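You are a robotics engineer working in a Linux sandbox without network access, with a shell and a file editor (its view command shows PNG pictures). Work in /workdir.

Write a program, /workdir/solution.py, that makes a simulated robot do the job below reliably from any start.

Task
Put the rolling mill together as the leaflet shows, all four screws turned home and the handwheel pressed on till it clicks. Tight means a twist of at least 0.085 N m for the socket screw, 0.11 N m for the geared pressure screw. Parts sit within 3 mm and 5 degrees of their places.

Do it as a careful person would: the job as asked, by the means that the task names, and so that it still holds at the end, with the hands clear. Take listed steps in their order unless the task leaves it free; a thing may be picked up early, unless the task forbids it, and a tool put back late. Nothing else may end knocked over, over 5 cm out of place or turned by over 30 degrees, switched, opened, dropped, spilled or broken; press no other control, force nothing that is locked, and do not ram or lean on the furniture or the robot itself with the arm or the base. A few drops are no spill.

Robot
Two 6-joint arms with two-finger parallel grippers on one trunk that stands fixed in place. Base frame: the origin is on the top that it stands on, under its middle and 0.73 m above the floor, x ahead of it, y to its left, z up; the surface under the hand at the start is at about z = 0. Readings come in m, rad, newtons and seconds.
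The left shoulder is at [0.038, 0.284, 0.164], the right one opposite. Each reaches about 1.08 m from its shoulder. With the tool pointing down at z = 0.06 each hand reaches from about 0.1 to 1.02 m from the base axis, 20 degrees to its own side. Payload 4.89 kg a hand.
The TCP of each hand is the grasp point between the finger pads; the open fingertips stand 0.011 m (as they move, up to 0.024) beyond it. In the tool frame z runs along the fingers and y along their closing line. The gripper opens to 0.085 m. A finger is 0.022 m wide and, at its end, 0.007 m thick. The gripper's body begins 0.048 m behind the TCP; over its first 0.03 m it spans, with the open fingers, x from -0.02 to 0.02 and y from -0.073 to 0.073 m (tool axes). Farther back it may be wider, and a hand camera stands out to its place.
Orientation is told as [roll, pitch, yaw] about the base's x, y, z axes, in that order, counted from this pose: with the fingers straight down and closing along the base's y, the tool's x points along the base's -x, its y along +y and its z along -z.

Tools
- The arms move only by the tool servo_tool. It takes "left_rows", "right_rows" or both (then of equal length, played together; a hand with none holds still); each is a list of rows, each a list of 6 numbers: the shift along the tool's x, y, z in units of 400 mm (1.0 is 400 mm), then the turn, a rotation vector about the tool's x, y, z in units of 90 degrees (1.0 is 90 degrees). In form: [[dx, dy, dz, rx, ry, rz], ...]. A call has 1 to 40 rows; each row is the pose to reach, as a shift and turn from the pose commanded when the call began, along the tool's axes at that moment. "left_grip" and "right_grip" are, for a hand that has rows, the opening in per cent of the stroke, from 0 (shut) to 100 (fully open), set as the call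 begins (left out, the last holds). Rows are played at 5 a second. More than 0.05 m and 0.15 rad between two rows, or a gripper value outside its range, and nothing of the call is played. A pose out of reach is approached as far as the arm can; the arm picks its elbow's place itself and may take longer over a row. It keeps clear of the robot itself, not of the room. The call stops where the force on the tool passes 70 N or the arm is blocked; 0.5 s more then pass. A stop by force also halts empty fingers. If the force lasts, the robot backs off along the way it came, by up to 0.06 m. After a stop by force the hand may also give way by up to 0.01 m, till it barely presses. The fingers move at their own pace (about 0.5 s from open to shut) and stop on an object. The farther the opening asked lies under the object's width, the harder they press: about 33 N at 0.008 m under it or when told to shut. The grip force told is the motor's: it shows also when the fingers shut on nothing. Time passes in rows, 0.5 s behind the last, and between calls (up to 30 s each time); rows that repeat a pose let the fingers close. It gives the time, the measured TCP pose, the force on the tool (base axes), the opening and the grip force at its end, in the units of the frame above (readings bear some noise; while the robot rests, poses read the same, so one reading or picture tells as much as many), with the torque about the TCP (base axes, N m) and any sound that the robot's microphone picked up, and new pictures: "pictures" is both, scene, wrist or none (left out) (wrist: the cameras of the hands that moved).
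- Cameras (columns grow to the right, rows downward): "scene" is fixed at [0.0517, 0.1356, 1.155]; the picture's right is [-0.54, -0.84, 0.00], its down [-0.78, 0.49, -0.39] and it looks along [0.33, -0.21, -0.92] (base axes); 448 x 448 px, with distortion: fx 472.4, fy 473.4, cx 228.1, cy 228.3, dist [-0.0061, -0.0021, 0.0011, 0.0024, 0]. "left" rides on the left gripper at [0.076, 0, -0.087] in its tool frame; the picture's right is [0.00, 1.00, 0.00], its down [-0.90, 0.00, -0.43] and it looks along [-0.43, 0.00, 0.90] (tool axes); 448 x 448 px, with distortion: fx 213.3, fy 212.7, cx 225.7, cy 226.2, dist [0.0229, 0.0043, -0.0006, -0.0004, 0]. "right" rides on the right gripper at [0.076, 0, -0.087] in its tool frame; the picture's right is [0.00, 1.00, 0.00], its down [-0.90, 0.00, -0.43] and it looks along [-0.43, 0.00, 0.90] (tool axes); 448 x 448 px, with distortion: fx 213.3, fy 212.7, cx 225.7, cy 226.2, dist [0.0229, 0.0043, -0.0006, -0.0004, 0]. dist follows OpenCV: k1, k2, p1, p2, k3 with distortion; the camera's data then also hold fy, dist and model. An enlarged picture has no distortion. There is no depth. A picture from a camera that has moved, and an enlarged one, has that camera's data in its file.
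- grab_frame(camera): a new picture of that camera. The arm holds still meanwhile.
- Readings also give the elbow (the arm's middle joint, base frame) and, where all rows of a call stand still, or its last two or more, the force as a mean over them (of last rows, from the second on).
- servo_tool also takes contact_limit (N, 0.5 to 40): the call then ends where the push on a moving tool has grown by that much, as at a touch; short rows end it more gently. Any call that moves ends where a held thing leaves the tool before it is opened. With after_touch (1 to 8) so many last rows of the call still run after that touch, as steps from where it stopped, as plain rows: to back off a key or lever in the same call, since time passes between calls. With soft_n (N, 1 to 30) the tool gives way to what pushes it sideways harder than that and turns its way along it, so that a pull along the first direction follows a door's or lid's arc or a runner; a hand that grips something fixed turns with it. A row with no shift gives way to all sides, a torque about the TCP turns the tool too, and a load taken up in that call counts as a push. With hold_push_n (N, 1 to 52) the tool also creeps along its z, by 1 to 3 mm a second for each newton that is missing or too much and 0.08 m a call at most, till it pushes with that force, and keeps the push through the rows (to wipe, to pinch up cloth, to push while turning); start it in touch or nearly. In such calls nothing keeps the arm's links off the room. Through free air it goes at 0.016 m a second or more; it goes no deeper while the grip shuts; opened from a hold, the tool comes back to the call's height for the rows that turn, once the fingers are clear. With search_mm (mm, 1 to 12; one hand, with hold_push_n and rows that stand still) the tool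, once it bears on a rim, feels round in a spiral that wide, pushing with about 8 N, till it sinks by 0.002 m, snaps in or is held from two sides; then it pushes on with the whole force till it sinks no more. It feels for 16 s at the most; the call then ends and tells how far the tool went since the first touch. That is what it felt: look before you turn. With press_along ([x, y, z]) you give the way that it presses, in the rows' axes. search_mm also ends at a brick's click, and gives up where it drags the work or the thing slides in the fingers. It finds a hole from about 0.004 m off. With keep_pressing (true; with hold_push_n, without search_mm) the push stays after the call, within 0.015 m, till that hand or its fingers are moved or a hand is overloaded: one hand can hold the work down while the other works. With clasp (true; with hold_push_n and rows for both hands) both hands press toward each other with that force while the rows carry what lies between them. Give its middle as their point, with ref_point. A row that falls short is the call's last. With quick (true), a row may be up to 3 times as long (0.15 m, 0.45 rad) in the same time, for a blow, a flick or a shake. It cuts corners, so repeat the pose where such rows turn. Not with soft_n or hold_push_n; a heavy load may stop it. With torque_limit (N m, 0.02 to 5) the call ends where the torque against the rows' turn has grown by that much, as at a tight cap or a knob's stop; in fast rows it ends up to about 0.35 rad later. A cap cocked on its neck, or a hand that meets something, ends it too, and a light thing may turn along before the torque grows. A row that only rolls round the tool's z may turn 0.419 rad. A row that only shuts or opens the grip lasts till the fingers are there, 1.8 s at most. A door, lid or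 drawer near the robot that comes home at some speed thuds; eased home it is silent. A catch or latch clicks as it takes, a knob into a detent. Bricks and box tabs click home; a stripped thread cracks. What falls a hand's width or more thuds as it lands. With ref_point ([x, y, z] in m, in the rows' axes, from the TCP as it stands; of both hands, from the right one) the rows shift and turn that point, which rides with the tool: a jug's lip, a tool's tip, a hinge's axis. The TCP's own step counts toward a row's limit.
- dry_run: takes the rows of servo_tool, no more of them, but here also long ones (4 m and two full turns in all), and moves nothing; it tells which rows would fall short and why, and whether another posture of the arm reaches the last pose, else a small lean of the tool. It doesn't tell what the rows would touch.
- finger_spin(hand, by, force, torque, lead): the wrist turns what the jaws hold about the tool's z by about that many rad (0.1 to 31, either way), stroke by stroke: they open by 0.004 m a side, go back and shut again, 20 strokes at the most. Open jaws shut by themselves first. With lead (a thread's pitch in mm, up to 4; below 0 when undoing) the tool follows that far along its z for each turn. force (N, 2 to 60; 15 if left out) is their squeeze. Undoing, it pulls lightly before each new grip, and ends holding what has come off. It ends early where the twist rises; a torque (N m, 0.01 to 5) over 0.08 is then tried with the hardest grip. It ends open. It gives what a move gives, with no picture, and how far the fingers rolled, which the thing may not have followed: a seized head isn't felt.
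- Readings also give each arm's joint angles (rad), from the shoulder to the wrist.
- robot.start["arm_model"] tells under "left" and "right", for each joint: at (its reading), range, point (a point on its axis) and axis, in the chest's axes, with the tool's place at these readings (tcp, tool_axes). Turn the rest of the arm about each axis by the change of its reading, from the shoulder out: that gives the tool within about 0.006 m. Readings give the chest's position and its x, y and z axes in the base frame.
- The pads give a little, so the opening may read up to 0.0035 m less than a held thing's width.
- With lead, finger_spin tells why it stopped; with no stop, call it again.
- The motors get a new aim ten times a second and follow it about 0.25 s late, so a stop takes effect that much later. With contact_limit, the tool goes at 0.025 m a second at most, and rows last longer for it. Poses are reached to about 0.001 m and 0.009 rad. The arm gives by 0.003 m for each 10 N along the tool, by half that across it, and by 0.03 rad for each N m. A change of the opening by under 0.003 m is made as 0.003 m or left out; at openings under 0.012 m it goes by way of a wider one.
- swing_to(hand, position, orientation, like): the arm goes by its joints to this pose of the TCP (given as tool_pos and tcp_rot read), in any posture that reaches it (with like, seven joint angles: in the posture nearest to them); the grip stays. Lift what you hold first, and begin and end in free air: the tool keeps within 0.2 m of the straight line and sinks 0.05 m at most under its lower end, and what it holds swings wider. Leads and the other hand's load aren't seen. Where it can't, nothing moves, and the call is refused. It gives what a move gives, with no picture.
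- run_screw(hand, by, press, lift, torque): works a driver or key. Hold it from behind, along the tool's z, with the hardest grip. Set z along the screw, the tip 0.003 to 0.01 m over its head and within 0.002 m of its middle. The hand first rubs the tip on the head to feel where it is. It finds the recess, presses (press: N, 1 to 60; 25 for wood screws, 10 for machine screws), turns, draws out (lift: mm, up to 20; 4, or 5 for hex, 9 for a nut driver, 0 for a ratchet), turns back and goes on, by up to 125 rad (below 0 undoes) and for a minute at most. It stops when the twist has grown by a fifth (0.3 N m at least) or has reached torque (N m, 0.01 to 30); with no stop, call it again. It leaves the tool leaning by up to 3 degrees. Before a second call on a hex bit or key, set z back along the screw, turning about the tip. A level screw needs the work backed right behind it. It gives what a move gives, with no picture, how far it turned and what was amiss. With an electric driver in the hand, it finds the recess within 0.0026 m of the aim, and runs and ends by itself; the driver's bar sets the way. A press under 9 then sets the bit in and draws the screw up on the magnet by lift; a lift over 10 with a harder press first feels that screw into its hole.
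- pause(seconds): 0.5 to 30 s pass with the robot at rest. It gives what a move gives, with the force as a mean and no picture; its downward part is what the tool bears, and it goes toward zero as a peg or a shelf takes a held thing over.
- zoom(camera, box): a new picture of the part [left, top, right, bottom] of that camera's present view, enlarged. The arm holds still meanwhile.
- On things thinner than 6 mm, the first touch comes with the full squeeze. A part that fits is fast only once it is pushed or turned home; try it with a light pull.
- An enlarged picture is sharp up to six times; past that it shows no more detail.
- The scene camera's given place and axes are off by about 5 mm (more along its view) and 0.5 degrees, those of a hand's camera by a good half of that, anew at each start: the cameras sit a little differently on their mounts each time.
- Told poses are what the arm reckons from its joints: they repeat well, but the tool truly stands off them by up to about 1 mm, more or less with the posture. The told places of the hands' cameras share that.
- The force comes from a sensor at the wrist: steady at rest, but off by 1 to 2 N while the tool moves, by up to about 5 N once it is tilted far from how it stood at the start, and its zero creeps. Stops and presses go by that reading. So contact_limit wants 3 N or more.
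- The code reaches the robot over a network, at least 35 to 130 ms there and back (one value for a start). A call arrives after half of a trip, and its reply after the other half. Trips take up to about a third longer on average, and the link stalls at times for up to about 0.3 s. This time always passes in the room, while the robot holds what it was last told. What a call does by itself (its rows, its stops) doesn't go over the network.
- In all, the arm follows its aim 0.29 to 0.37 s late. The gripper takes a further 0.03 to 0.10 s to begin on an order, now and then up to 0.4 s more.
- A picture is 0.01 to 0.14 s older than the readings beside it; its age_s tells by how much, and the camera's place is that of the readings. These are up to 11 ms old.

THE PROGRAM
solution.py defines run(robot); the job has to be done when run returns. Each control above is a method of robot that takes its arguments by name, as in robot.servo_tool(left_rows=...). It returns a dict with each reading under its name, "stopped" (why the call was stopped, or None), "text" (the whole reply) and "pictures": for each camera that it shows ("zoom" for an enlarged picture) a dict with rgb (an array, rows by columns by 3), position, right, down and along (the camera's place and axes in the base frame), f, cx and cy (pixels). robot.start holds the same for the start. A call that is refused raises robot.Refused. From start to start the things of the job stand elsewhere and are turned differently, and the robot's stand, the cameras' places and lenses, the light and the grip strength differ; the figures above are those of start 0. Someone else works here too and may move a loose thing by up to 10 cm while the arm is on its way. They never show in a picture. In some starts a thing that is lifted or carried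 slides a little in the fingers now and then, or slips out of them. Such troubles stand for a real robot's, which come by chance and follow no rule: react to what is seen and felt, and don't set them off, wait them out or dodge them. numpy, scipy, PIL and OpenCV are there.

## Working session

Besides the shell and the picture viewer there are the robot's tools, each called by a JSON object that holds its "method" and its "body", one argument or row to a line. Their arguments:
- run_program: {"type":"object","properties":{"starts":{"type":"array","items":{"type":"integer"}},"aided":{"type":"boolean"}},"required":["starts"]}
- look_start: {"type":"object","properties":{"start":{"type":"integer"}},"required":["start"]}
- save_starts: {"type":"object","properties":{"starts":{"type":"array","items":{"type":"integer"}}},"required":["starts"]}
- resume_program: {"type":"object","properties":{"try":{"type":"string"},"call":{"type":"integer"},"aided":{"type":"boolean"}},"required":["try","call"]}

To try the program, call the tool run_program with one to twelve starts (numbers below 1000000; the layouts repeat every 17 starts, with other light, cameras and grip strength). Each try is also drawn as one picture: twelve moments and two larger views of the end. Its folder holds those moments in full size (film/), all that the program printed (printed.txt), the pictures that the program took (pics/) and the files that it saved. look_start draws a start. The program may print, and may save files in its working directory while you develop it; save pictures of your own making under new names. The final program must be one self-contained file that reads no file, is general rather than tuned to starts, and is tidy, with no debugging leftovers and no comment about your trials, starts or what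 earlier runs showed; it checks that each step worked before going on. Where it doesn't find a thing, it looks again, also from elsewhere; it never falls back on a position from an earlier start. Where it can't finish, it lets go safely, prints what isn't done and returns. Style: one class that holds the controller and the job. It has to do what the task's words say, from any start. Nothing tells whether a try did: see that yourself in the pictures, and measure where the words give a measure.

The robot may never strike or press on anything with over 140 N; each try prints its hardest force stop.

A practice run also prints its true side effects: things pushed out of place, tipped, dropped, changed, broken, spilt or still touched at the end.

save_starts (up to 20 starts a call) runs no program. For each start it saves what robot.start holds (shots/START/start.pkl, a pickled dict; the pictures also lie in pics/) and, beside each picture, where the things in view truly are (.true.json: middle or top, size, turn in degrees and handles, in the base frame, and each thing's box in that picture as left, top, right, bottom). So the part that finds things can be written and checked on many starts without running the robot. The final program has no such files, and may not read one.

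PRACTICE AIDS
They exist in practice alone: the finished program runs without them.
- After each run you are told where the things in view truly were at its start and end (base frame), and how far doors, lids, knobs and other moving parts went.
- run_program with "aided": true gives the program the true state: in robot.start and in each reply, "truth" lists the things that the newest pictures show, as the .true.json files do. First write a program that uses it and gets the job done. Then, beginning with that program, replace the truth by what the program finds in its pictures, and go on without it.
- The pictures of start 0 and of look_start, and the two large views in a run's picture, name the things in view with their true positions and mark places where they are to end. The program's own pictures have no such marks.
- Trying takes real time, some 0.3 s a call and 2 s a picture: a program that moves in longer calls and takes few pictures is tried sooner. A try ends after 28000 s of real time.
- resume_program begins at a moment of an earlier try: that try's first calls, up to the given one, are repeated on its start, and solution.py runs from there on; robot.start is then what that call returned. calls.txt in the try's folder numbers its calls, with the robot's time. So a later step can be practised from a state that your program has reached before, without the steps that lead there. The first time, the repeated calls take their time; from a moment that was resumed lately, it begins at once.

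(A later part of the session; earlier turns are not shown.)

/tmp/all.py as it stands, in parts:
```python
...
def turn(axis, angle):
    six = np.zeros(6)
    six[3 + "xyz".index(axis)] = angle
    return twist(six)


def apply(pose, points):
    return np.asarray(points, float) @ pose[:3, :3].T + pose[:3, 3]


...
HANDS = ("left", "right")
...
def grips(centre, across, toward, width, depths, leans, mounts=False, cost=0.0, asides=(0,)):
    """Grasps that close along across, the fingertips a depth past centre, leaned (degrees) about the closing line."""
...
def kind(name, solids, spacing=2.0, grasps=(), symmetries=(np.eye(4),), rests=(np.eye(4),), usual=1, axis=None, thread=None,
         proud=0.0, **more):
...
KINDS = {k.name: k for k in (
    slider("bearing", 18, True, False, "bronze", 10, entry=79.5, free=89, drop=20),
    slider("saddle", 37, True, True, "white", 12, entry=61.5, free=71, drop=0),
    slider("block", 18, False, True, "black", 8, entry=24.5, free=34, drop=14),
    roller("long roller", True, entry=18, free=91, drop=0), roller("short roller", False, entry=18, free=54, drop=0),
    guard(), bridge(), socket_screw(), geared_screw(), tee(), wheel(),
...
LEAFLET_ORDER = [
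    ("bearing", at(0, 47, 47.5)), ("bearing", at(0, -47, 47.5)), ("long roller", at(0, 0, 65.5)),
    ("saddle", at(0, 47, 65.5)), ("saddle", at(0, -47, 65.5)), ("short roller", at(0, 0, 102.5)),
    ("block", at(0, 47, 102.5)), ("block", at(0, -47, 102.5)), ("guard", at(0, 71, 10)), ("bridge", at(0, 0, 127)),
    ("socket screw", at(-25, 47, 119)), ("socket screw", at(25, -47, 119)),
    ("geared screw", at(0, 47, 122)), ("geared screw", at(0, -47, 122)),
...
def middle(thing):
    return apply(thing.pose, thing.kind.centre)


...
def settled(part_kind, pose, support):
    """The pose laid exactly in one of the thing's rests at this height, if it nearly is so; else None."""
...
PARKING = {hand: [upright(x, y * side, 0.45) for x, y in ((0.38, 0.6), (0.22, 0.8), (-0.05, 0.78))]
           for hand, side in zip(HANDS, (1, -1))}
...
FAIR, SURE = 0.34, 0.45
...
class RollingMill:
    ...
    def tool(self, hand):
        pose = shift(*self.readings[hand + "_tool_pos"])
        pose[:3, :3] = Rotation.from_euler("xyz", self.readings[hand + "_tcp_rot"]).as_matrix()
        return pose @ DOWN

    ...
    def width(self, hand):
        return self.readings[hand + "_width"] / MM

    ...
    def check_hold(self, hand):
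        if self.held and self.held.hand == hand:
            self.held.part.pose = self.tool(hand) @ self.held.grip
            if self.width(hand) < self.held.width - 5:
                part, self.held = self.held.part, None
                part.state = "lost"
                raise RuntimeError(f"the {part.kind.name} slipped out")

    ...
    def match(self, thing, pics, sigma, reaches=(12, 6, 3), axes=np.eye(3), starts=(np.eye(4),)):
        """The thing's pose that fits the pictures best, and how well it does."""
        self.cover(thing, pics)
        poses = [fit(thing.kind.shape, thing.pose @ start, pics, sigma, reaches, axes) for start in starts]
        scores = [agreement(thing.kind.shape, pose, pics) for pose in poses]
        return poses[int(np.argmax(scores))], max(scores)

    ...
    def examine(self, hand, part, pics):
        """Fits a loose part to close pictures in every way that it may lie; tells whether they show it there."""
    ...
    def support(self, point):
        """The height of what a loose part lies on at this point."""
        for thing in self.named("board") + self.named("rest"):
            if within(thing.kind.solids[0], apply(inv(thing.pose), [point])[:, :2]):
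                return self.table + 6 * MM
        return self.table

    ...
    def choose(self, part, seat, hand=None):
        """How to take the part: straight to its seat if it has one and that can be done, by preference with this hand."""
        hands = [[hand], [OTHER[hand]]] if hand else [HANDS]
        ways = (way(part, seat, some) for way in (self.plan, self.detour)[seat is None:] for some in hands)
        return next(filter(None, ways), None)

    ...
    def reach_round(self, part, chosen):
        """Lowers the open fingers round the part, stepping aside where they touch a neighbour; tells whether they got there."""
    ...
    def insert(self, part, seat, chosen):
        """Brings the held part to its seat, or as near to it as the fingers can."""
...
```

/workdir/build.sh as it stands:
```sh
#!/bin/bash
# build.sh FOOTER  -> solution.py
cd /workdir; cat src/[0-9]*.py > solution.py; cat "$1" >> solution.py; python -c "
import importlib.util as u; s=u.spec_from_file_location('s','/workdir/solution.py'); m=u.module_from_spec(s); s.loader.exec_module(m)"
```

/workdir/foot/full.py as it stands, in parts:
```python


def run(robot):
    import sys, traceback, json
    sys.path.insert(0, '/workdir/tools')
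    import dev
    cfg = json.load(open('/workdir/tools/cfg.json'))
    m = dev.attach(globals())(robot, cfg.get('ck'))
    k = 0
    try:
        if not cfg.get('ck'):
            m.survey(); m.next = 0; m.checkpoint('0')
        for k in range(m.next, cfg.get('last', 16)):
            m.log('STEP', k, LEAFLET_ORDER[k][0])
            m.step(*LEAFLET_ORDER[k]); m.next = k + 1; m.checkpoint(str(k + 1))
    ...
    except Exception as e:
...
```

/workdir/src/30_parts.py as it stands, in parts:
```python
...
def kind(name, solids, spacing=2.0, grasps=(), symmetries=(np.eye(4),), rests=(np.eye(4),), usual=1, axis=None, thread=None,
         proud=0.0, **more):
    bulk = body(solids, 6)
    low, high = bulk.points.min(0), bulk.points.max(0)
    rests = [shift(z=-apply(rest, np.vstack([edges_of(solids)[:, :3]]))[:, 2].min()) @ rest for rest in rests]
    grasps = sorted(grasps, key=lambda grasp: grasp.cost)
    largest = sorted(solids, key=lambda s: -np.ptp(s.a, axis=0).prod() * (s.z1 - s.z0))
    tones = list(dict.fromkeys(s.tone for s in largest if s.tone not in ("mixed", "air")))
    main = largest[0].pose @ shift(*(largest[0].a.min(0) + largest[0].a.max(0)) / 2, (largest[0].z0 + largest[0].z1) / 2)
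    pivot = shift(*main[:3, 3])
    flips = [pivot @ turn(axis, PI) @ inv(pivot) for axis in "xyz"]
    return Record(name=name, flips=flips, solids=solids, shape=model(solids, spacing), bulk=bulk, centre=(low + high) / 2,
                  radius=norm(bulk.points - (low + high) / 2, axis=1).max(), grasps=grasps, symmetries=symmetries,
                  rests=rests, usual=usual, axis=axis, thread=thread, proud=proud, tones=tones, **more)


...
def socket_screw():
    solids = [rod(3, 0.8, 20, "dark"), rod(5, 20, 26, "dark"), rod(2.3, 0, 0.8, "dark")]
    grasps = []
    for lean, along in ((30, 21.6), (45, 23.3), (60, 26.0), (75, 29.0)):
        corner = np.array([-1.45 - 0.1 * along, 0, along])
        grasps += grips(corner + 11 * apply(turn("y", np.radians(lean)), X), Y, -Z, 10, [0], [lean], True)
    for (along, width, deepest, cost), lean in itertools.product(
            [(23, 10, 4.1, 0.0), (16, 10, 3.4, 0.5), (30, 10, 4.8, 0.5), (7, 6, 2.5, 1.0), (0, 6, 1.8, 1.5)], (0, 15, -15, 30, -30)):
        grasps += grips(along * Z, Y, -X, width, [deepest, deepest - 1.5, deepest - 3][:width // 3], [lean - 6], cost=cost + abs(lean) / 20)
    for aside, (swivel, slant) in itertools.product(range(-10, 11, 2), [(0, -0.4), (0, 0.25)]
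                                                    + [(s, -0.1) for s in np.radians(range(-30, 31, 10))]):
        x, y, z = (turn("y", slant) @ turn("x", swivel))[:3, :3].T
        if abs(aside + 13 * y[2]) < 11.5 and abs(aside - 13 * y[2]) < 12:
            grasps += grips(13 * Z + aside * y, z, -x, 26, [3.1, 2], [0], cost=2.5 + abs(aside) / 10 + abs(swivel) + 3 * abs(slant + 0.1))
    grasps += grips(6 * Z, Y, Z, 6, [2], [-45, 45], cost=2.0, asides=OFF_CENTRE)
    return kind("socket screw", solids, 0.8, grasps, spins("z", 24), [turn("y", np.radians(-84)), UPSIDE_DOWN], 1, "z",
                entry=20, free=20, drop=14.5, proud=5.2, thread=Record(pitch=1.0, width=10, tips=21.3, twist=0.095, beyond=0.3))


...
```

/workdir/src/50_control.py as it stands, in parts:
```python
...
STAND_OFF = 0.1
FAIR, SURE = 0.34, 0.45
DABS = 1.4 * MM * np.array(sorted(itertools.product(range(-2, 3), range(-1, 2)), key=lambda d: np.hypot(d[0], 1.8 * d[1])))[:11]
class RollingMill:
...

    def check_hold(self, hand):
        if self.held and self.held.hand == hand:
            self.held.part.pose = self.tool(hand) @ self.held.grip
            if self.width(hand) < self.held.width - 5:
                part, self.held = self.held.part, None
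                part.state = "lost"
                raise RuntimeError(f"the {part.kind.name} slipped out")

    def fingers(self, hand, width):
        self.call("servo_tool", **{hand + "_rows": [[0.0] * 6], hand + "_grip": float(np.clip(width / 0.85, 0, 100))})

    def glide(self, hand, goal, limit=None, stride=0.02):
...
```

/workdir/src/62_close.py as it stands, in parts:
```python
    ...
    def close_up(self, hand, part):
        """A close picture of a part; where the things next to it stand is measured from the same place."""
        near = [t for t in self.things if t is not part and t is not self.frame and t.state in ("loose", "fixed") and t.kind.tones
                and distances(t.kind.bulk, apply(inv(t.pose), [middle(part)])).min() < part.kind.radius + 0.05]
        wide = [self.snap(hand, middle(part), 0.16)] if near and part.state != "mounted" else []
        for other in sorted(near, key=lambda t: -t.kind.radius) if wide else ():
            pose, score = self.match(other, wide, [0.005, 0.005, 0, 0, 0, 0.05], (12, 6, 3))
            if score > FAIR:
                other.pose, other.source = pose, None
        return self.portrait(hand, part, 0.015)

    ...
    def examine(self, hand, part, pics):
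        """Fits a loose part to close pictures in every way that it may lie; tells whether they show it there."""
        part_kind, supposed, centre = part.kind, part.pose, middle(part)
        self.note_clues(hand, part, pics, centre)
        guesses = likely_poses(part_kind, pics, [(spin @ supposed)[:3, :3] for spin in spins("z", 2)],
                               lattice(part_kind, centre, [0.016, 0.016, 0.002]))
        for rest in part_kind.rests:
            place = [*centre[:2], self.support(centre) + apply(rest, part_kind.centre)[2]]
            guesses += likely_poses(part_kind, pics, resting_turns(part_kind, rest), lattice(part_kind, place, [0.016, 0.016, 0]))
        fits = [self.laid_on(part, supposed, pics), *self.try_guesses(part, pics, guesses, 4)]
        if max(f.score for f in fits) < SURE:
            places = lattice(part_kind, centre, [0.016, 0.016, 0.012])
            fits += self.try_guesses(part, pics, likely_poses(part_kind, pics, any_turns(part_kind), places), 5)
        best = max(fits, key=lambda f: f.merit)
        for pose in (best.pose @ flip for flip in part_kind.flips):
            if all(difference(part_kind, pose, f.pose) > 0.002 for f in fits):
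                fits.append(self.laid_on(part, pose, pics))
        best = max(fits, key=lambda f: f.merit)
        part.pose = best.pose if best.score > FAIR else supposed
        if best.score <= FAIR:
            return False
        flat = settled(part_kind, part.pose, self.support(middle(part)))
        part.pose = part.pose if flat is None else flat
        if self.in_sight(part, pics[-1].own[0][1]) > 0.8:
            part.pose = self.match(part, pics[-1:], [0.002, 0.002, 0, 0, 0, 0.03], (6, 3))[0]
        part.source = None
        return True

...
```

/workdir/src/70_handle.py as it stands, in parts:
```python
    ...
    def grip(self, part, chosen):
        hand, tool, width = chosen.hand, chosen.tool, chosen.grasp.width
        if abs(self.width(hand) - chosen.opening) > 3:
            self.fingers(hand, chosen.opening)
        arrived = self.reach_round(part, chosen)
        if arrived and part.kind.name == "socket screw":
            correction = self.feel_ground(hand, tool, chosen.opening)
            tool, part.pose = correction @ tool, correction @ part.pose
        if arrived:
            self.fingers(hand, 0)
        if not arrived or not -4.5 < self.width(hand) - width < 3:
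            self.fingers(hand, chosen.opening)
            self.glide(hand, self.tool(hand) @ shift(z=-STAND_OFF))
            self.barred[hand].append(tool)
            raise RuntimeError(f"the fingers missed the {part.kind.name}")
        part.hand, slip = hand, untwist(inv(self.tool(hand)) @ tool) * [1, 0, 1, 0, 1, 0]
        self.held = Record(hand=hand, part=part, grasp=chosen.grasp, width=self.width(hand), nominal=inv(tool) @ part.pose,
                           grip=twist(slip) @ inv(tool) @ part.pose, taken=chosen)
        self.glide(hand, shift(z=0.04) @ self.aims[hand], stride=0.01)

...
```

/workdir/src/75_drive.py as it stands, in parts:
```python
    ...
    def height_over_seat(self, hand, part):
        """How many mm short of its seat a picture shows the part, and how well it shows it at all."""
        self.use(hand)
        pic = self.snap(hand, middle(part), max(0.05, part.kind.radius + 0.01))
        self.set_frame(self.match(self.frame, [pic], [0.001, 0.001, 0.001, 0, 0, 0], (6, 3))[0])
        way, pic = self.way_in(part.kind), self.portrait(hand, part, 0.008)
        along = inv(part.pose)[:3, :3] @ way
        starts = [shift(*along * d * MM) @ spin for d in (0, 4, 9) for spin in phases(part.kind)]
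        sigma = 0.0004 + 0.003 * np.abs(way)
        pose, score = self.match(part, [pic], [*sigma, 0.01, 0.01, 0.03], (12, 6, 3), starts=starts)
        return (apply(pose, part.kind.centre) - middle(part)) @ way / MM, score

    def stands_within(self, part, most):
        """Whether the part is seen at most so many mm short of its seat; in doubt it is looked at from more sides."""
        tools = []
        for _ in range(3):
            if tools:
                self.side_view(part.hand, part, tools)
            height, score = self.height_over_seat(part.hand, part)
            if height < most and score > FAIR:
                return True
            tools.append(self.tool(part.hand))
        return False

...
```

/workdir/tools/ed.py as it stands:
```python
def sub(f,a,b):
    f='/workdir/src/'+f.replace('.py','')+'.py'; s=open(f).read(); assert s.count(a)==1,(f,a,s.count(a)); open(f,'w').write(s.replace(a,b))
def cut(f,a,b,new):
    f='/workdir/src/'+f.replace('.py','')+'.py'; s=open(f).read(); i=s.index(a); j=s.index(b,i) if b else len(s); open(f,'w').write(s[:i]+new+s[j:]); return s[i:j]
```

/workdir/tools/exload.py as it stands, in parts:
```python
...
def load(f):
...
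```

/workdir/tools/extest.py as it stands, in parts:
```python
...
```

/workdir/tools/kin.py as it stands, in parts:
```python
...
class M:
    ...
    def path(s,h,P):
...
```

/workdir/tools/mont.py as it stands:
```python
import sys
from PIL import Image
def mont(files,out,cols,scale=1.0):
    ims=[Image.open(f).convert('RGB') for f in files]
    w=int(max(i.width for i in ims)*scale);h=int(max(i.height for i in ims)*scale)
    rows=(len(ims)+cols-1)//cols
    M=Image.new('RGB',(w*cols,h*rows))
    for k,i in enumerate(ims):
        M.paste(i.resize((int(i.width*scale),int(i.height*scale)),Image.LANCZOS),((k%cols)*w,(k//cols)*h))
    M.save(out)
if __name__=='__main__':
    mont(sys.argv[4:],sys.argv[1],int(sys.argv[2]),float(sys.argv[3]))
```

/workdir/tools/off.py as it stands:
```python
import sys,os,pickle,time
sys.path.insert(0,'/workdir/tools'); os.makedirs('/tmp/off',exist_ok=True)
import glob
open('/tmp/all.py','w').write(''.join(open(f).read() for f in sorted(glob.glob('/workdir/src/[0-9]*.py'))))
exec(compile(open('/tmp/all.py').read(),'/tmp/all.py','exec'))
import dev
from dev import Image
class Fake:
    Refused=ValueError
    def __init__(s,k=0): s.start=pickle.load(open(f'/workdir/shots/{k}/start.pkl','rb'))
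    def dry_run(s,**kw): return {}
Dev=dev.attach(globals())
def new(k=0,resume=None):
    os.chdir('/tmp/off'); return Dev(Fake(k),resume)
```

View /workdir/runs/033_start40/film.png

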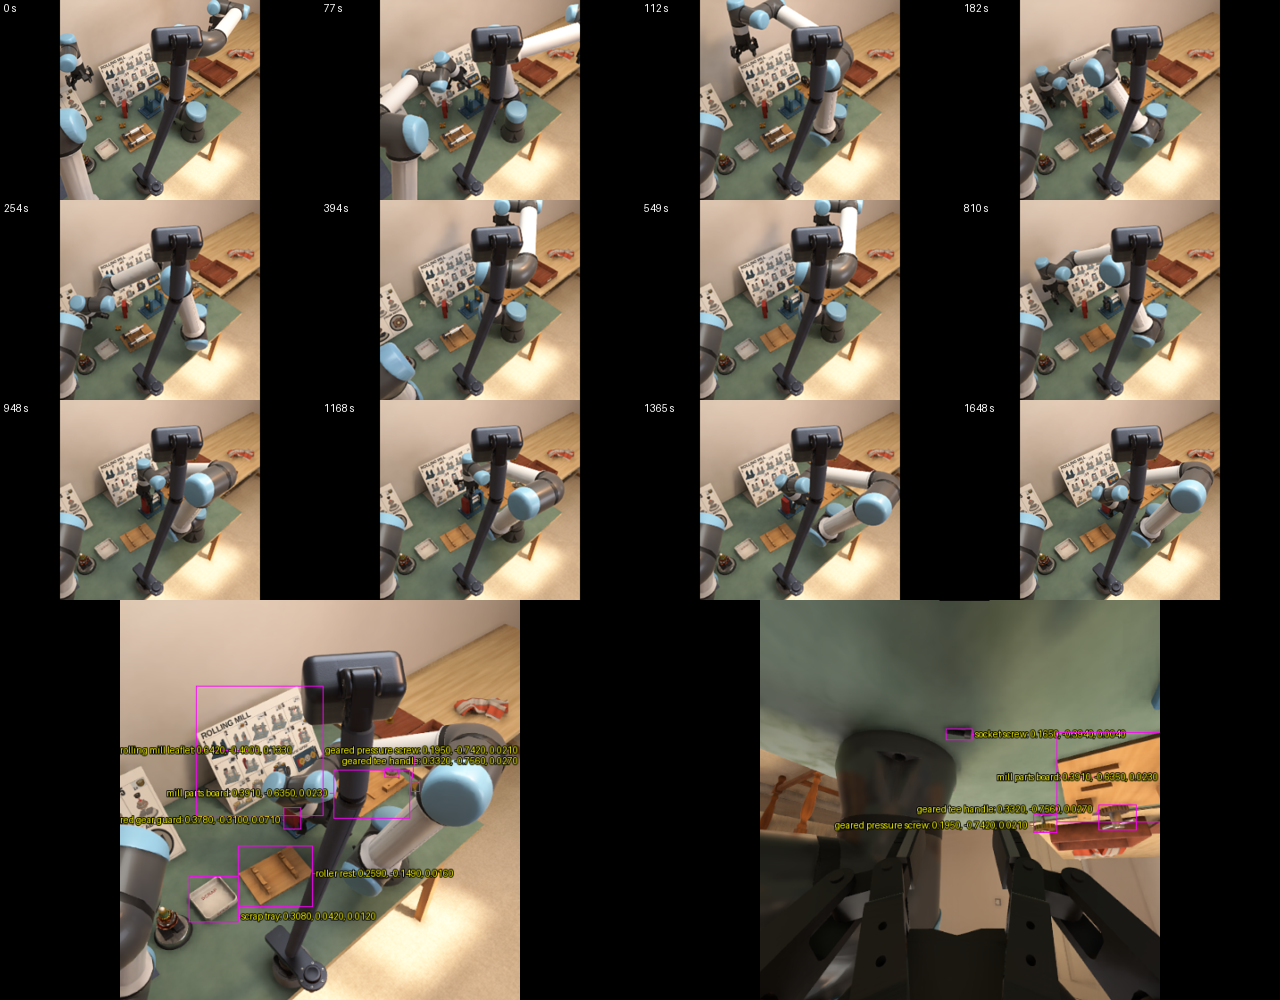

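```bash
cd /workdir && awk -F'[[ ]' '$2>=930 && $2<=1011' runs/033_start40/log.txt | grep -vE " match | travel |glide" | cut -c1-210 | head -40; echo; awk -F'[[ ]' '$2>=625 && $2<=660' runs/033_start35/log.txt | grep -vE " match | travel " | cut -c1-210 | head -32
```

```text
[931 t1240 r1723] height socket screw [0.84 0.35] true off [-0.98  0.2  -0.14]
[931 t1240 r1723] CHECKPOINT 11
[931 t1240 r1723] STEP 11 socket screw
[932 t1244 r1728]  call servo_tool left {'left_grip': 54.11764705882353} w45.8 g0 F [-0.1 -0.2  0.6] T [ 0.01 -0.01  0.02] {}
[941 t1258 r1741] examined socket screw True [ 189.76 -391.89    5.02] up [0.99 0.01 0.1 ] true off [-2.76 -2.11 -1.02] 0.46/55(3) 0.46/54(3) 0.46/54(5) 0.26/7(283)
[944 t1262 r1749] examined socket screw True [ 189.24 -393.      4.72] up [-0.97  0.23  0.1 ] true off [-2.24 -1.   -0.72] 0.43/69(2) 0.43/67(1) 0.42/66(2) 0.42/66(3)
[944 t1262 r1752] grip socket screw left cost 4.78 open 46 tool z [-0.25 -0.43 -0.87] at [ 189.88 -391.18   28.31]
[948 t1273 r1760]  call servo_tool left {'contact_limit': 3} w46.5 g0 F [-3.2  0.4  2.2] T [ 0.04 -0.36  0.26] {'stopped': 'touch'}
[949 t1274 r1760] GROUND -0.10
[950 t1276 r1762]  call servo_tool left {'left_grip': 0.0} w5.9 g38 F [-2.9  0.4  4.4] T [-0.04 -0.36  0.25] {}
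[951 t1277 r1763]  call servo_tool left {'left_grip': 54.11764705882353} w45.8 g0 F [-3.4  0.3  0.6] T [-0.03 -0.39  0.26] {}
[952 t1278 r1764] TROUBLE the fingers missed the socket screw
[959 t1286 r1775] examined socket screw True [ 178.34 -392.67    4.72] up [-0.99  0.13  0.1 ] true off [-2.34 -2.33 -0.72] 0.49/61(2) 0.43/47(12) 0.30/16(291) 0.26/6(265)
[959 t1286 r1778] grip socket screw left cost 4.79 open 46 tool z [-0.38 -0.59 -0.71] at [ 182.18 -385.78   27.02]
[963 t1296 r1786]  call servo_tool left {'contact_limit': 3} w45.8 g0 F [-4.6  1.1  1.9] T [-0.01 -0.47  0.51] {'stopped': 'touch'}
[964 t1297 r1788] GROUND -0.27
[965 t1298 r1789]  call servo_tool left {'left_grip': 0.0} w5.9 g38 F [-4.1  1.   0.9] T [-0.05 -0.4   0.45] {}
[966 t1300 r1790]  call servo_tool left {'left_grip': 54.11764705882353} w45.8 g0 F [-4.2  0.9  1.1] T [-0.04 -0.43  0.45] {}
[967 t1301 r1791] TROUBLE the fingers missed the socket screw
[969 t1307 r1799]  call servo_tool right {'right_grip': 54.11764705882353} w46.5 g0 F [0.9 0.2 0.1] T [0.01 0.13 0.01] {}
[978 t1322 r1816] examined socket screw True [ 166.75 -392.85    3.68] up [-0.68  0.73  0.1 ] true off [-1.75 -1.15  0.32] 0.43/48(3) 0.43/47(8) 0.42/46(7) 0.42/45(15)
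[986 t1341 r1838]   dry left row 10 (row 10: the arm would meet the robot's body; short by 0.01 m and 0.0 rad; no clear posture reaches the last pose from here
[989 t1346 r1845] examined socket screw True [ 168.16 -392.63    4.77] up [-0.67  0.73  0.1 ] true off [-3.16 -1.37 -0.77] 0.55/77(1) 0.54/77(3) 0.54/76(9) 0.24/1(293)
[999 t1367 r1868] examined socket screw True [ 166.02 -393.79    3.65] up [-0.91  0.4   0.1 ] true off [-1.02 -0.21  0.35] 0.41/42(2) 0.41/42(9) 0.40/41(8) 0.40/40(3)
[1000 t1373 r1875]  call servo_tool left {'left_grip': 38.82352941176471} w32.9 g0 F [0.  0.  1.1] T [0.02 0.   0.  ] {}
[1008 t1387 r1887]   dry left row 5 (row 5: the arm would meet the robot's body; short by 0.007 m and 0.0 rad; no clear posture reaches the last pose from here)
[1011 t1392 r1894] examined socket screw True [ 167.73 -393.08    5.02] up [ 0.99 -0.05  0.1 ] true off [-2.73 -0.92 -1.02] 0.56/80(1) 0.56/80(10) 0.56/80(11) 0.55/78(9)
[1011 t1392 r1896] TROUBLE the fingers find no hold on the socket screw

[626 t858 r1242] examined socket screw True [ 459.25 -609.13    7.78] up [-0.72 -0.69 -0.01] true off [-1.25  0.13  0.22] 0.38/72(2) 0.32/37(12) 0.29/31(15) 0.28/28(15)
[627 t864 r1250]  call servo_tool right {'right_grip': 35.294117647058826} w30.4 g0 F [ 0.1 -0.4  0.1] T [0.06 0.02 0.03] {}
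[631 t868 r1259] examined socket screw True [ 458.89 -608.71    7.9 ] up [-0.21 -0.98 -0.01] true off [-0.89 -0.29  0.1 ] 0.37/81(0) 0.30/47(18) 0.30/47(15) 0.30/46(15)
[631 t868 r1264] grip socket screw right cost 4.54 open 30 tool z [-0.16 -0.34 -0.93] at [ 469.53 -585.83   28.31]
[632 t878 r1270]  glide 40.0 None True err [-0.1   0.21 -0.11 -0.17 -0.06  0.14] F [ 0.  -0.5 -0.1]
[633 t881 r1273]  glide 56.1 6 True err [ 0.21 -0.17 -0.43 -0.17 -0.06  0.14] F [-0.1 -0.8 -0.1]
[634 t882 r1274]  glide 4.4 6 True err [-0.1  -0.14 -0.03 -0.17 -0.06  0.14] F [ 0.6 -0.5 -0.1]
[635 t884 r1275]  call servo_tool right {'contact_limit': 3} w30.4 g0 F [-0.1 -1.   0.5] T [0.17 0.03 0.  ] {'stopped': 'touch'}
[635 t884 r1275]  glide 5.3 3 False err [ 1.29 -0.05 -3.41 -0.17 -0.06  0.14] F [-0.1 -1.   0.5]
[636 t885 r1277]  glide 2.4 None True err [-0.35 -0.1   0.35 -0.17 -0.06  0.14] F [ 0.3 -1.1 -0.2]
[636 t885 r1277] GROUND 0.64
[637 t886 r1278]  call servo_tool right {'right_grip': 0.0} w0.0 g25 F [0.6 0.8 2.9] T [ 0.07 -0.01  0.02] {}
[638 t888 r1280]  call servo_tool right {'right_grip': 35.294117647058826} w30.0 g0 F [-0.2 -1.  -1. ] T [0.1  0.01 0.01] {}
[639 t890 r1282]  glide 100.0 None True err [-0.04  0.52  0.08  0.11 -0.    0.  ] F [ 0.2 -1.4 -0.7]
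[639 t890 r1282] TROUBLE the fingers missed the socket screw
[640 t891 r1284]  glide 30.0 15 True err [ 0.22 -0.17  0.41 -0.11 -0.   -0.  ] F [ 0.6 -1.1 -1.1]
[648 t901 r1298] examined socket screw True [ 462.29 -608.04    8.82] up [-0.13 -0.92 -0.37] true off [-0.29 -0.96  0.18] 0.60/90(1) 0.40/33(319) 0.36/25(31) 0.29/14(51)
[649 t905 r1303]  call servo_tool right {'right_grip': 30.58823529411765} w26.0 g0 F [-0.1 -1.4 -0.3] T [ 0.17 -0.01  0.02] {}
[653 t906 r1307] examined socket screw True [ 462.21 -607.98    8.79] up [-0.13 -0.92 -0.37] true off [-0.21 -1.02  0.21] 0.56/115(0) 0.56/114(2) 0.38/50(16) 0.36/38(315)
[653 t906 r1310] grip socket screw right cost 4.16 open 26 tool z [-0.19 -0.42 -0.89] at [ 461.58 -609.     34.59]
[654 t911 r1313]  glide 40.2 None True err [-0.01  0.01  0.51 -0.1   0.09 -0.14] F [ 0.  -0.9 -0.3]
[655 t914 r1315]  glide 55.5 6 True err [ 0.12 -0.47  0.67 -0.1   0.09 -0.14] F [-0.1 -0.9  0.2]
[656 t915 r1316]  glide 3.4 6 True err [-0.22 -0.57 -0.13 -0.1   0.09 -0.14] F [-0.1 -0.6 -0.2]
[657 t917 r1318]  call servo_tool right {'contact_limit': 3} w26.0 g0 F [ 0.1 -0.8 -0.1] T [ 0.08  0.01 -0.01] {'stopped': 'touch'}
[657 t917 r1318]  glide 5.3 3 False err [ 1.5  -0.78 -2.47  0.16  0.21 -0.09] F [ 0.1 -0.8 -0.1]
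[658 t918 r1320]  glide 2.4 None True err [-0.74  0.18 -0.07  0.28 -0.19  0.01] F [-0.2 -1.  -0.4]
[658 t918 r1320] GROUND -0.11
[659 t919 r1321]  call servo_tool right {'right_grip': 0.0} w4.8 g30 F [-0.1 -0.7 -0.9] T [0.08 0.04 0.01] {}
[660 t921 r1323]  glide 40.1 None True err [ 0.86  0.23  0.62  0.32 -0.15  0.01] F [-0.3 -0.6 -1. ]
[660 t921 r1323] put down [ 460.   -312.96   27.17] z [-0. -0. -1.]
```

```bash
cd /workdir && cat tools/exload.py tools/exshow.py; python tools/exshow.py runs/033_start35/ex_0631.pkl runs/033_start35/ex_0653.pkl runs/033_start40/ex_0944.pkl
```

```text
exec(open('/workdir/tools/off.py').read())
def load(f):
    d=pickle.load(open(f,'rb')); m=RollingMill(Fake(0))
    for n,p,st in d['things']: m.add(clutter(*n) if isinstance(n,tuple) else KINDS[n],p,st)
    m.frame=[t for t in m.things if 'frame' in t.kind.name][0]; m.table=d['table']; m.shade=d['shade']
    for h,p in d['frames'].items(): m.cameras[h].frame=p
    pics=[]
    for q in d['pics']:
        p=Record(**q); p.tones=cv2.GaussianBlur(np.log(p.rgb.astype(np.float32)+25.0),(0,0),0.7); pics.append(p)
    return m,m.things[d['part']],pics,d
_n=__name__; __name__='x'; exec(open('/workdir/tools/extest.py').read())
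def over(kd,pose,pic,txt=''):
    im=pic.rgb.copy()
    if pose is not None:
        i=showing(kd.shape,pose,pic)
        for x,y in project(pic,apply(pose,kd.shape.points[i])): cv2.circle(im,(int(x*16),int(y*16)),16,(255,0,255),-1,cv2.LINE_AA,4)
    cv2.putText(im,txt,(4,20),0,0.7,(255,255,0),2); return im
rows=[]
for f in sys.argv[1:]:
    m,part,pics,d=load(f); hand=pics[0].hand; m.cameras[hand].shade=shade_of(os.path.dirname(f))[hand]; m.table=d['frames'][hand][2,3]
    m.examine(hand,part,pics); m.cover(part,pics)
    rows.append(np.hstack([over(part.kind,None,p) for p in pics[-2:]]+[over(part.kind,part.pose,p) for p in pics[-2:]]))
Image.fromarray(np.vstack(rows)).resize((1400,350*len(rows))).save('/tmp/ex.png')
```

View /tmp/ex.png

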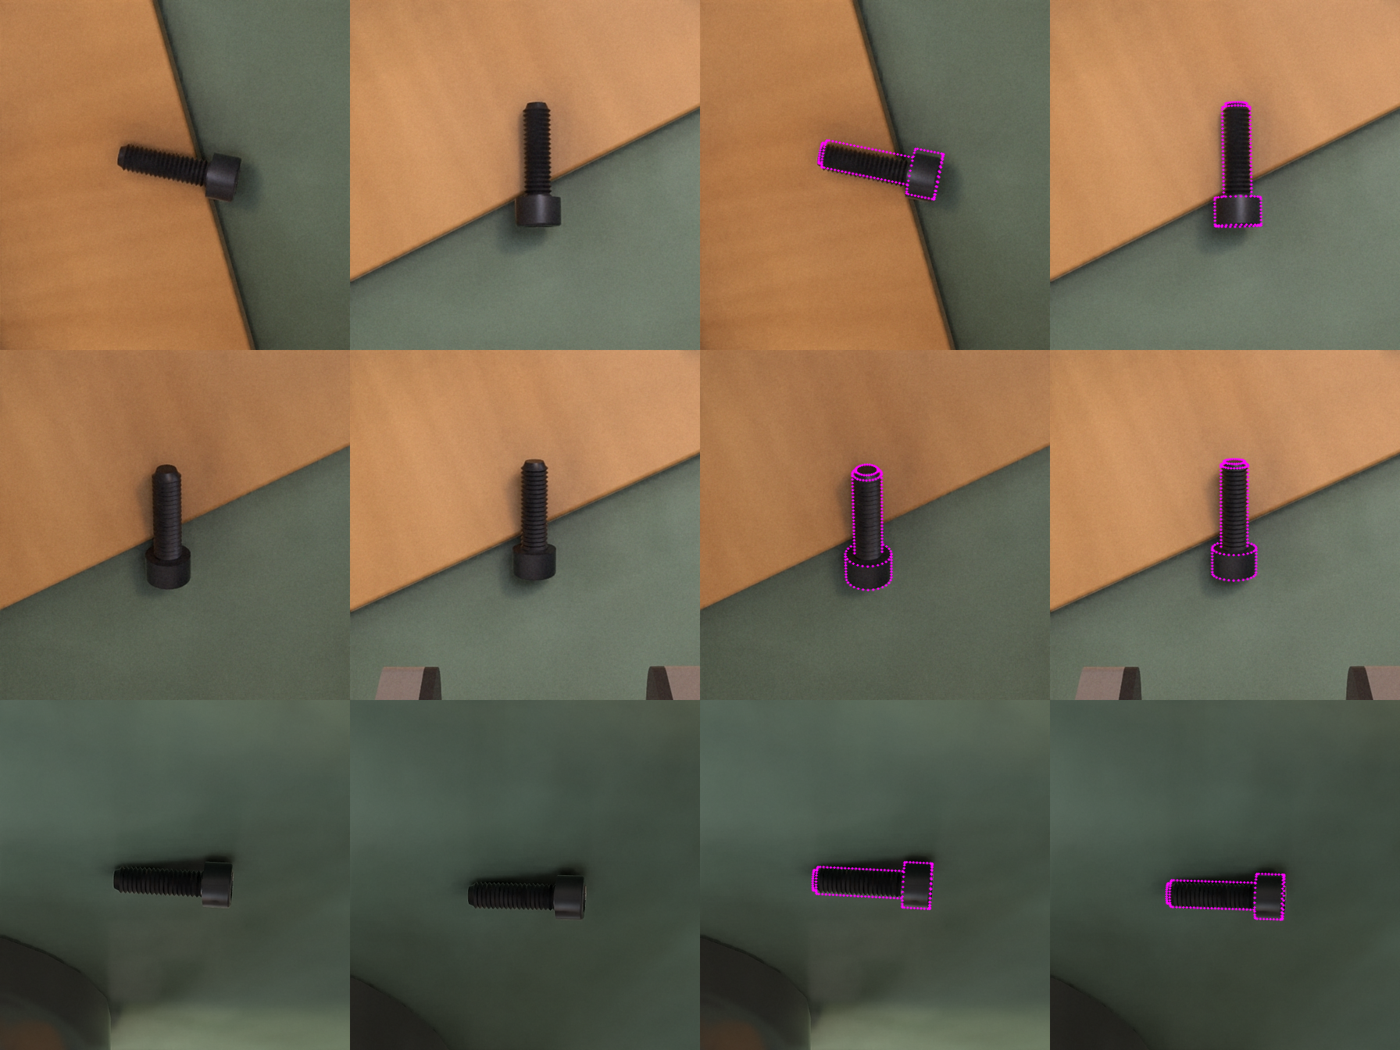

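```bash
cd /workdir && grep -E "height socket" runs/033_start40/log.txt runs/033_start38/log.txt | cut -c1-140; L=""; for n in $(grep -E "height socket" runs/033_start40/log.txt | awk -F'[[ ]' '{printf "%04d\n",$2}'); do L="$L $(ls runs/033_start40/v/${n}_* | tail -1)"; done; for n in $(grep -E "height socket" runs/033_start38/log.txt | awk -F'[[ ]' '{printf "%04d\n",$2}' | head -3); do L="$L $(ls runs/033_start38/v/${n}_* | tail -1)"; done; python tools/mont.py /tmp/m.png 4 0.75 $L
```

```text
runs/033_start40/log.txt:[868 t1133 r1576] height socket screw [8.44 0.18] true off [-1.69  0.46  8.59]
runs/033_start40/log.txt:[873 t1136 r1582] height socket screw [4.29 0.17] true off [-1.97  0.64  7.15]
runs/033_start40/log.txt:[878 t1139 r1586] height socket screw [2.5  0.48] true off [-1.95  0.57  7.68]
runs/033_start40/log.txt:[884 t1145 r1594] height socket screw [5.22 0.12] true off [-2.    0.23  7.9 ]
runs/033_start40/log.txt:[931 t1240 r1723] height socket screw [0.84 0.35] true off [-0.98  0.2  -0.14]
runs/033_start38/log.txt:[561 t723 r1047] height socket screw [5.21 0.48] true off [-0.68 -0.18  6.31]
runs/033_start38/log.txt:[567 t730 r1055] height socket screw [5.73 0.34] true off [-0.93  0.4   5.61]
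runs/033_start38/log.txt:[613 t825 r1184] height socket screw [0.98 0.37] true off [-0.95  0.12 -0.34]
runs/033_start38/log.txt:[706 t946 r1340] height socket screw [5.64 0.59] true off [-0.11  0.95  5.6 ]
runs/033_start38/log.txt:[713 t958 r1352] height socket screw [5.91 0.49] true off [0.7  0.38 5.68]
runs/033_start38/log.txt:[762 t1059 r1494] height socket screw [0.23 0.43] true off [-0.48  0.23 -0.57]
```

View /tmp/m.png

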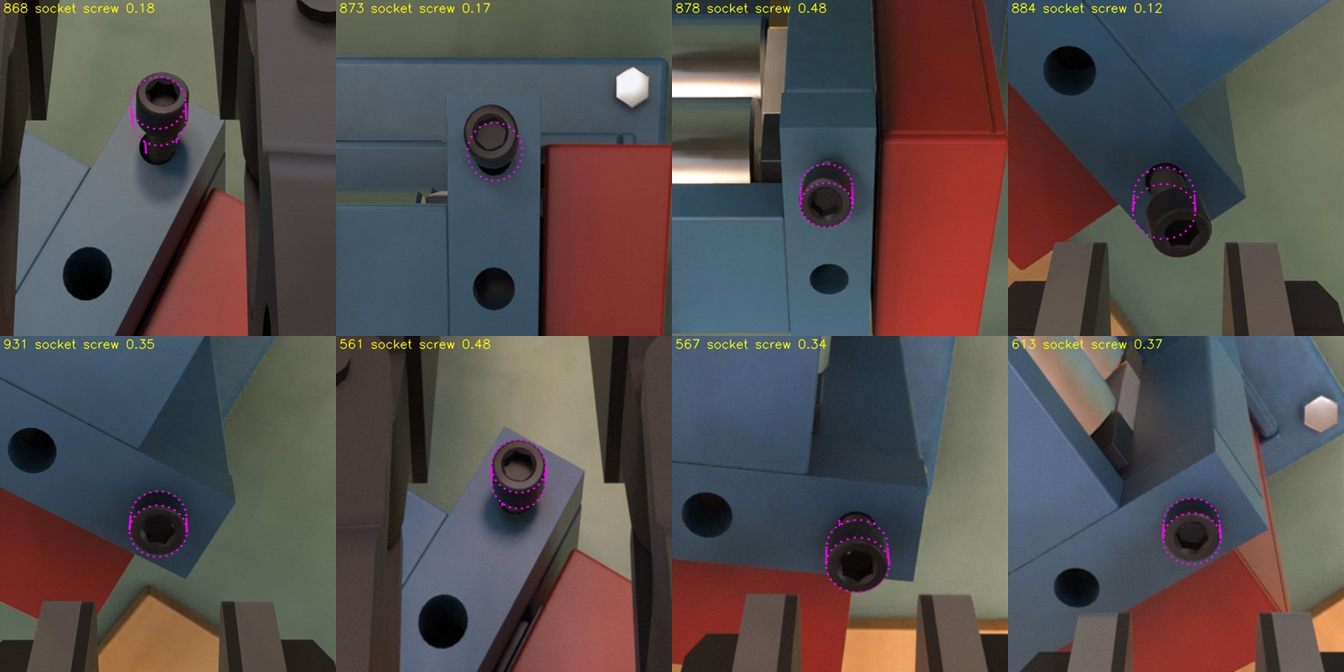

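```bash
cd /workdir && grep -h -B1 "slipped out" runs/03[1-3]_start*/log.txt | grep " call " | sed 's/F \[.*T \[[^]]*\]//' | cut -c1-190 | head -24
```

```text
[171 t199 r408]  call servo_tool left {} w0.0 g28  {'stopped': 'stopped in row 9 (left hand): the held thing left the tool; the commanded pose is now the measured one', 'heard': 'thud'}
[256 t335 r653]  call servo_tool left {} w0.0 g24  {'stopped': 'stopped in row 5 (left hand): the held thing left the tool; the commanded pose is now the measured one'}
[821 t1211 r2243]  call servo_tool left {} w0.0 g24  {'stopped': 'stopped in row 5 (left hand): the held thing left the tool; the commanded pose is now the measured one'}
[142 t223 r1269]  call servo_tool right {} w0.0 g31  {'stopped': 'stopped in row 5 (right hand): the held thing left the tool; the commanded pose is now the measured one'}
[970 t1478 r2056]  call servo_tool right {} w0.0 g25  {'stopped': 'stopped in row 5 (right hand): the held thing left the tool; the commanded pose is now the measured one'}
[307 t398 r637]  call servo_tool right {} w0.0 g31  {'stopped': 'stopped in row 7 (right hand): the held thing left the tool; the commanded pose is now the measured one', 'heard': 'thud'}
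[403 t531 r813]  call servo_tool left {} w0.0 g31  {'stopped': 'stopped in row 5 (left hand): the held thing left the tool; the commanded pose is now the measured one'}
[465 t615 r918]  call servo_tool left {} w0.0 g32  {'stopped': 'stopped in row 4 (left hand): the held thing left the tool; the commanded pose is now the measured one'}
[162 t182 r337]  call servo_tool left {} w0.0 g14  {'stopped': 'stopped in row 5 (left hand): the held thing left the tool; the commanded pose is now the measured one'}
[87 t97 r218]  call servo_tool left {} w0.0 g32  {'stopped': 'stopped in row 6 (left hand): the held thing left the tool; the commanded pose is now the measured one', 'heard': 'thud'}
[254 t306 r501]  call servo_tool right {} w0.0 g29  {'stopped': 'stopped in row 5 (right hand): the held thing left the tool; the commanded pose is now the measured one'}
[509 t649 r948]  call servo_tool right {} w0.0 g32  {'stopped': 'stopped in row 15 (right hand): the held thing left the tool; the commanded pose is now the measured one', 'heard': 'thud'}
[590 t783 r1132]  call servo_tool right {} w0.0 g28  {'stopped': 'stopped in row 4 (right hand): the held thing left the tool; the commanded pose is now the measured one'}
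```

```bash
cd /workdir && cat > /tmp/e2.py <<'E'
import sys; sys.path.insert(0,'/workdir/tools')
from ed import *
cut('30_parts','    for (along, width, deepest, cost), lean in itertools.product(','    grasps += grips(6 * Z, Y, Z, 6, [2]','''    for lean in (0, 15, -15, 30, -30):
        grasps += grips(23 * Z, Y, -X, 10, [4.1, 2.9, 1.7], [lean - 6], cost=abs(lean) / 20, asides=(0, -8, 8))
        for along, aside in ((8, 0), (15, -7), (3, 5), (5, -8)):
            grasps += grips(along * Z, Y, -X, 6, [2.4, 1.4], [lean - 6], cost=1 + abs(lean) / 20, asides=[aside])
    for aside, (swivel, slant) in itertools.product(range(-10, 11, 2), [(0, -0.4), (0, 0.25)]
                                                    + [(s, -0.1) for s in np.radians(range(-60, 61, 15))]):
        x, y, z = (turn("y", slant) @ turn("x", swivel))[:3, :3].T
        if abs(aside + 13 * y[2]) < 11.5 and abs(aside - 13 * y[2]) < 12:
            grasps += grips(13 * Z + aside * y, z, -x, 26, [3.1, 2], [0], cost=2.5 + abs(aside) / 10 + 3 * abs(slant + 0.1))
''')
sub('30_parts','''         proud=0.0, **more):''','''         proud=0.0, fair=0.34, **more):''')
sub('30_parts','proud=proud, tones=tones, **more)','proud=proud, fair=fair, tones=tones, **more)')
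sub('30_parts','drop=14.5, proud=5.2, thread=','drop=14.5, proud=5.2, fair=0.28,\n                thread=')
sub('50_control','FAIR, SURE = 0.34, 0.45','SURE = 0.45')
sub('62_close','if score > FAIR:','if score > other.kind.fair:')
sub('62_close','''        part.pose = best.pose if best.score > FAIR else supposed
        if best.score <= FAIR:
            return False
        flat = settled(part_kind, part.pose, self.support(middle(part)))
        part.pose = part.pose if flat is None else flat
''','''        if best.score < part_kind.fair:
            part.pose = supposed
            return False
        flat = settled(part_kind, best.pose, self.support(apply(best.pose, part_kind.centre)))
        part.pose = best.pose if flat is None else flat
''')
sub('75_drive','score > FAIR:','score > part.kind.fair:')
sub('75_drive','''        sigma = 0.0004 + 0.003 * np.abs(way)
        pose, score = self.match(part, [pic], [*sigma, 0.01, 0.01, 0.03], (12, 6, 3), starts=starts)
''','''        sigma = 0.0004 + 0.003 * np.abs(way)
        pose, score = self.match(part, [pic], [*sigma, 0.01, 0.01, 0.03], (12, 6, 3), starts=starts)
        if part.kind.thread and score < SURE:
            leaning, better = self.match(part, [pic], [0.001, 0.001, 0.003, 0.06, 0.06, 0.03], (24, 12, 6, 3), starts=starts)
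            pose, score = (leaning, better) if better > score + 0.08 else (pose, score)
''')
cut('50_control','    def check_hold','    def fingers','''    def check_hold(self, hand):
        if self.held and self.held.hand == hand:
            part, before, self.held.width = self.held.part, self.held.width, self.width(hand)
            part.pose = self.tool(hand) @ self.held.grip
            if self.held.width < 2.5:
                part.state, self.held = "lost", None
                raise RuntimeError(f"the {part.kind.name} slipped out")
            if self.held.width < before - 5 and not self.held.taken.put:
                raise RuntimeError(f"the {part.kind.name} has turned in the fingers")

''')
sub('70_handle','''        arrived = self.reach_round(part, chosen)
        if arrived and part.kind.name == "socket screw":
''','''        arrived, small = self.reach_round(part, chosen), part.kind.radius < 0.02
        if arrived and small:
''')
sub('70_handle','''        if not arrived or not -4.5 < self.width(hand) - width < 3:
''','''        # A small part may swing round as the fingers shut, which does no harm if it is only to be set down again.
        least = 3 if small and chosen.put else max(width - 4.5, 3)
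        if not arrived or not least < self.width(hand) < width + 3:
''')
E
python /tmp/e2.py && grep -n FAIR src/* tools/*.py | head; cat > /tmp/t1.py <<'E'
exec(open('/workdir/tools/exload.py').read())
print(len(KINDS['socket screw'].grasps))
for f in sys.argv[1:]:
    m,part,pics,d=load(f); hand=pics[0].hand; m.cameras[hand].shade=d['shade'][hand]; m.wall=0.745
    m.outline=np.array([[0.0,-1],[0.75,-1],[0.75,1],[0,1.]])
    for h in HANDS: m.aims[h]=PARKING[h][0]
    m.examine(hand,part,pics); t=time.time()
    c=m.choose(part,LEAFLET_ORDER[11][1],hand)
    print(f,(middle(part)*1000).round(),'%.0fs'%(time.time()-t),c and (c.hand,round(c.cost,2),c.grasp.width,c.tool[:3,2].round(2),bool(c.put)))
E
python /tmp/t1.py runs/033_start40/ex_0944.pkl runs/033_start40/ex_0959.pkl runs/033_start40/ex_1011.pkl runs/033_start35/ex_0631.pkl runs/033_start35/ex_0653.pkl
```

```text
466
runs/033_start40/ex_0944.pkl [ 189. -393.    5.] 3s ('left', np.float64(4.87), 26, array([-0.25, -0.43, -0.87]), True)
runs/033_start40/ex_0959.pkl [ 178. -393.    5.] 3s ('left', np.float64(4.89), 26, array([-0.38, -0.59, -0.71]), True)
runs/033_start40/ex_1011.pkl [ 168. -393.    5.] 3s ('left', np.float64(5.29), 26, array([-0.42, -0.57, -0.71]), True)
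runs/033_start35/ex_0631.pkl [ 459. -609.    8.] 5s ('right', np.float64(5.27), 10, array([ 0.29,  0.02, -0.96]), True)
runs/033_start35/ex_0653.pkl [ 462. -608.    9.] 2s ('right', np.float64(4.09), 6, array([-0.19, -0.42, -0.89]), True)
```

```bash
cd /workdir && ./build.sh foot/full.py && (setsid nohup bash -c 'for i in $(seq 1 12); do sleep 150; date; ps -eo pcpu,rss,etimes,times,args --sort=-pcpu | head -9 | cut -c1-150; done' > /tmp/top.log 2>&1 &)
```

```text
(no output)
```

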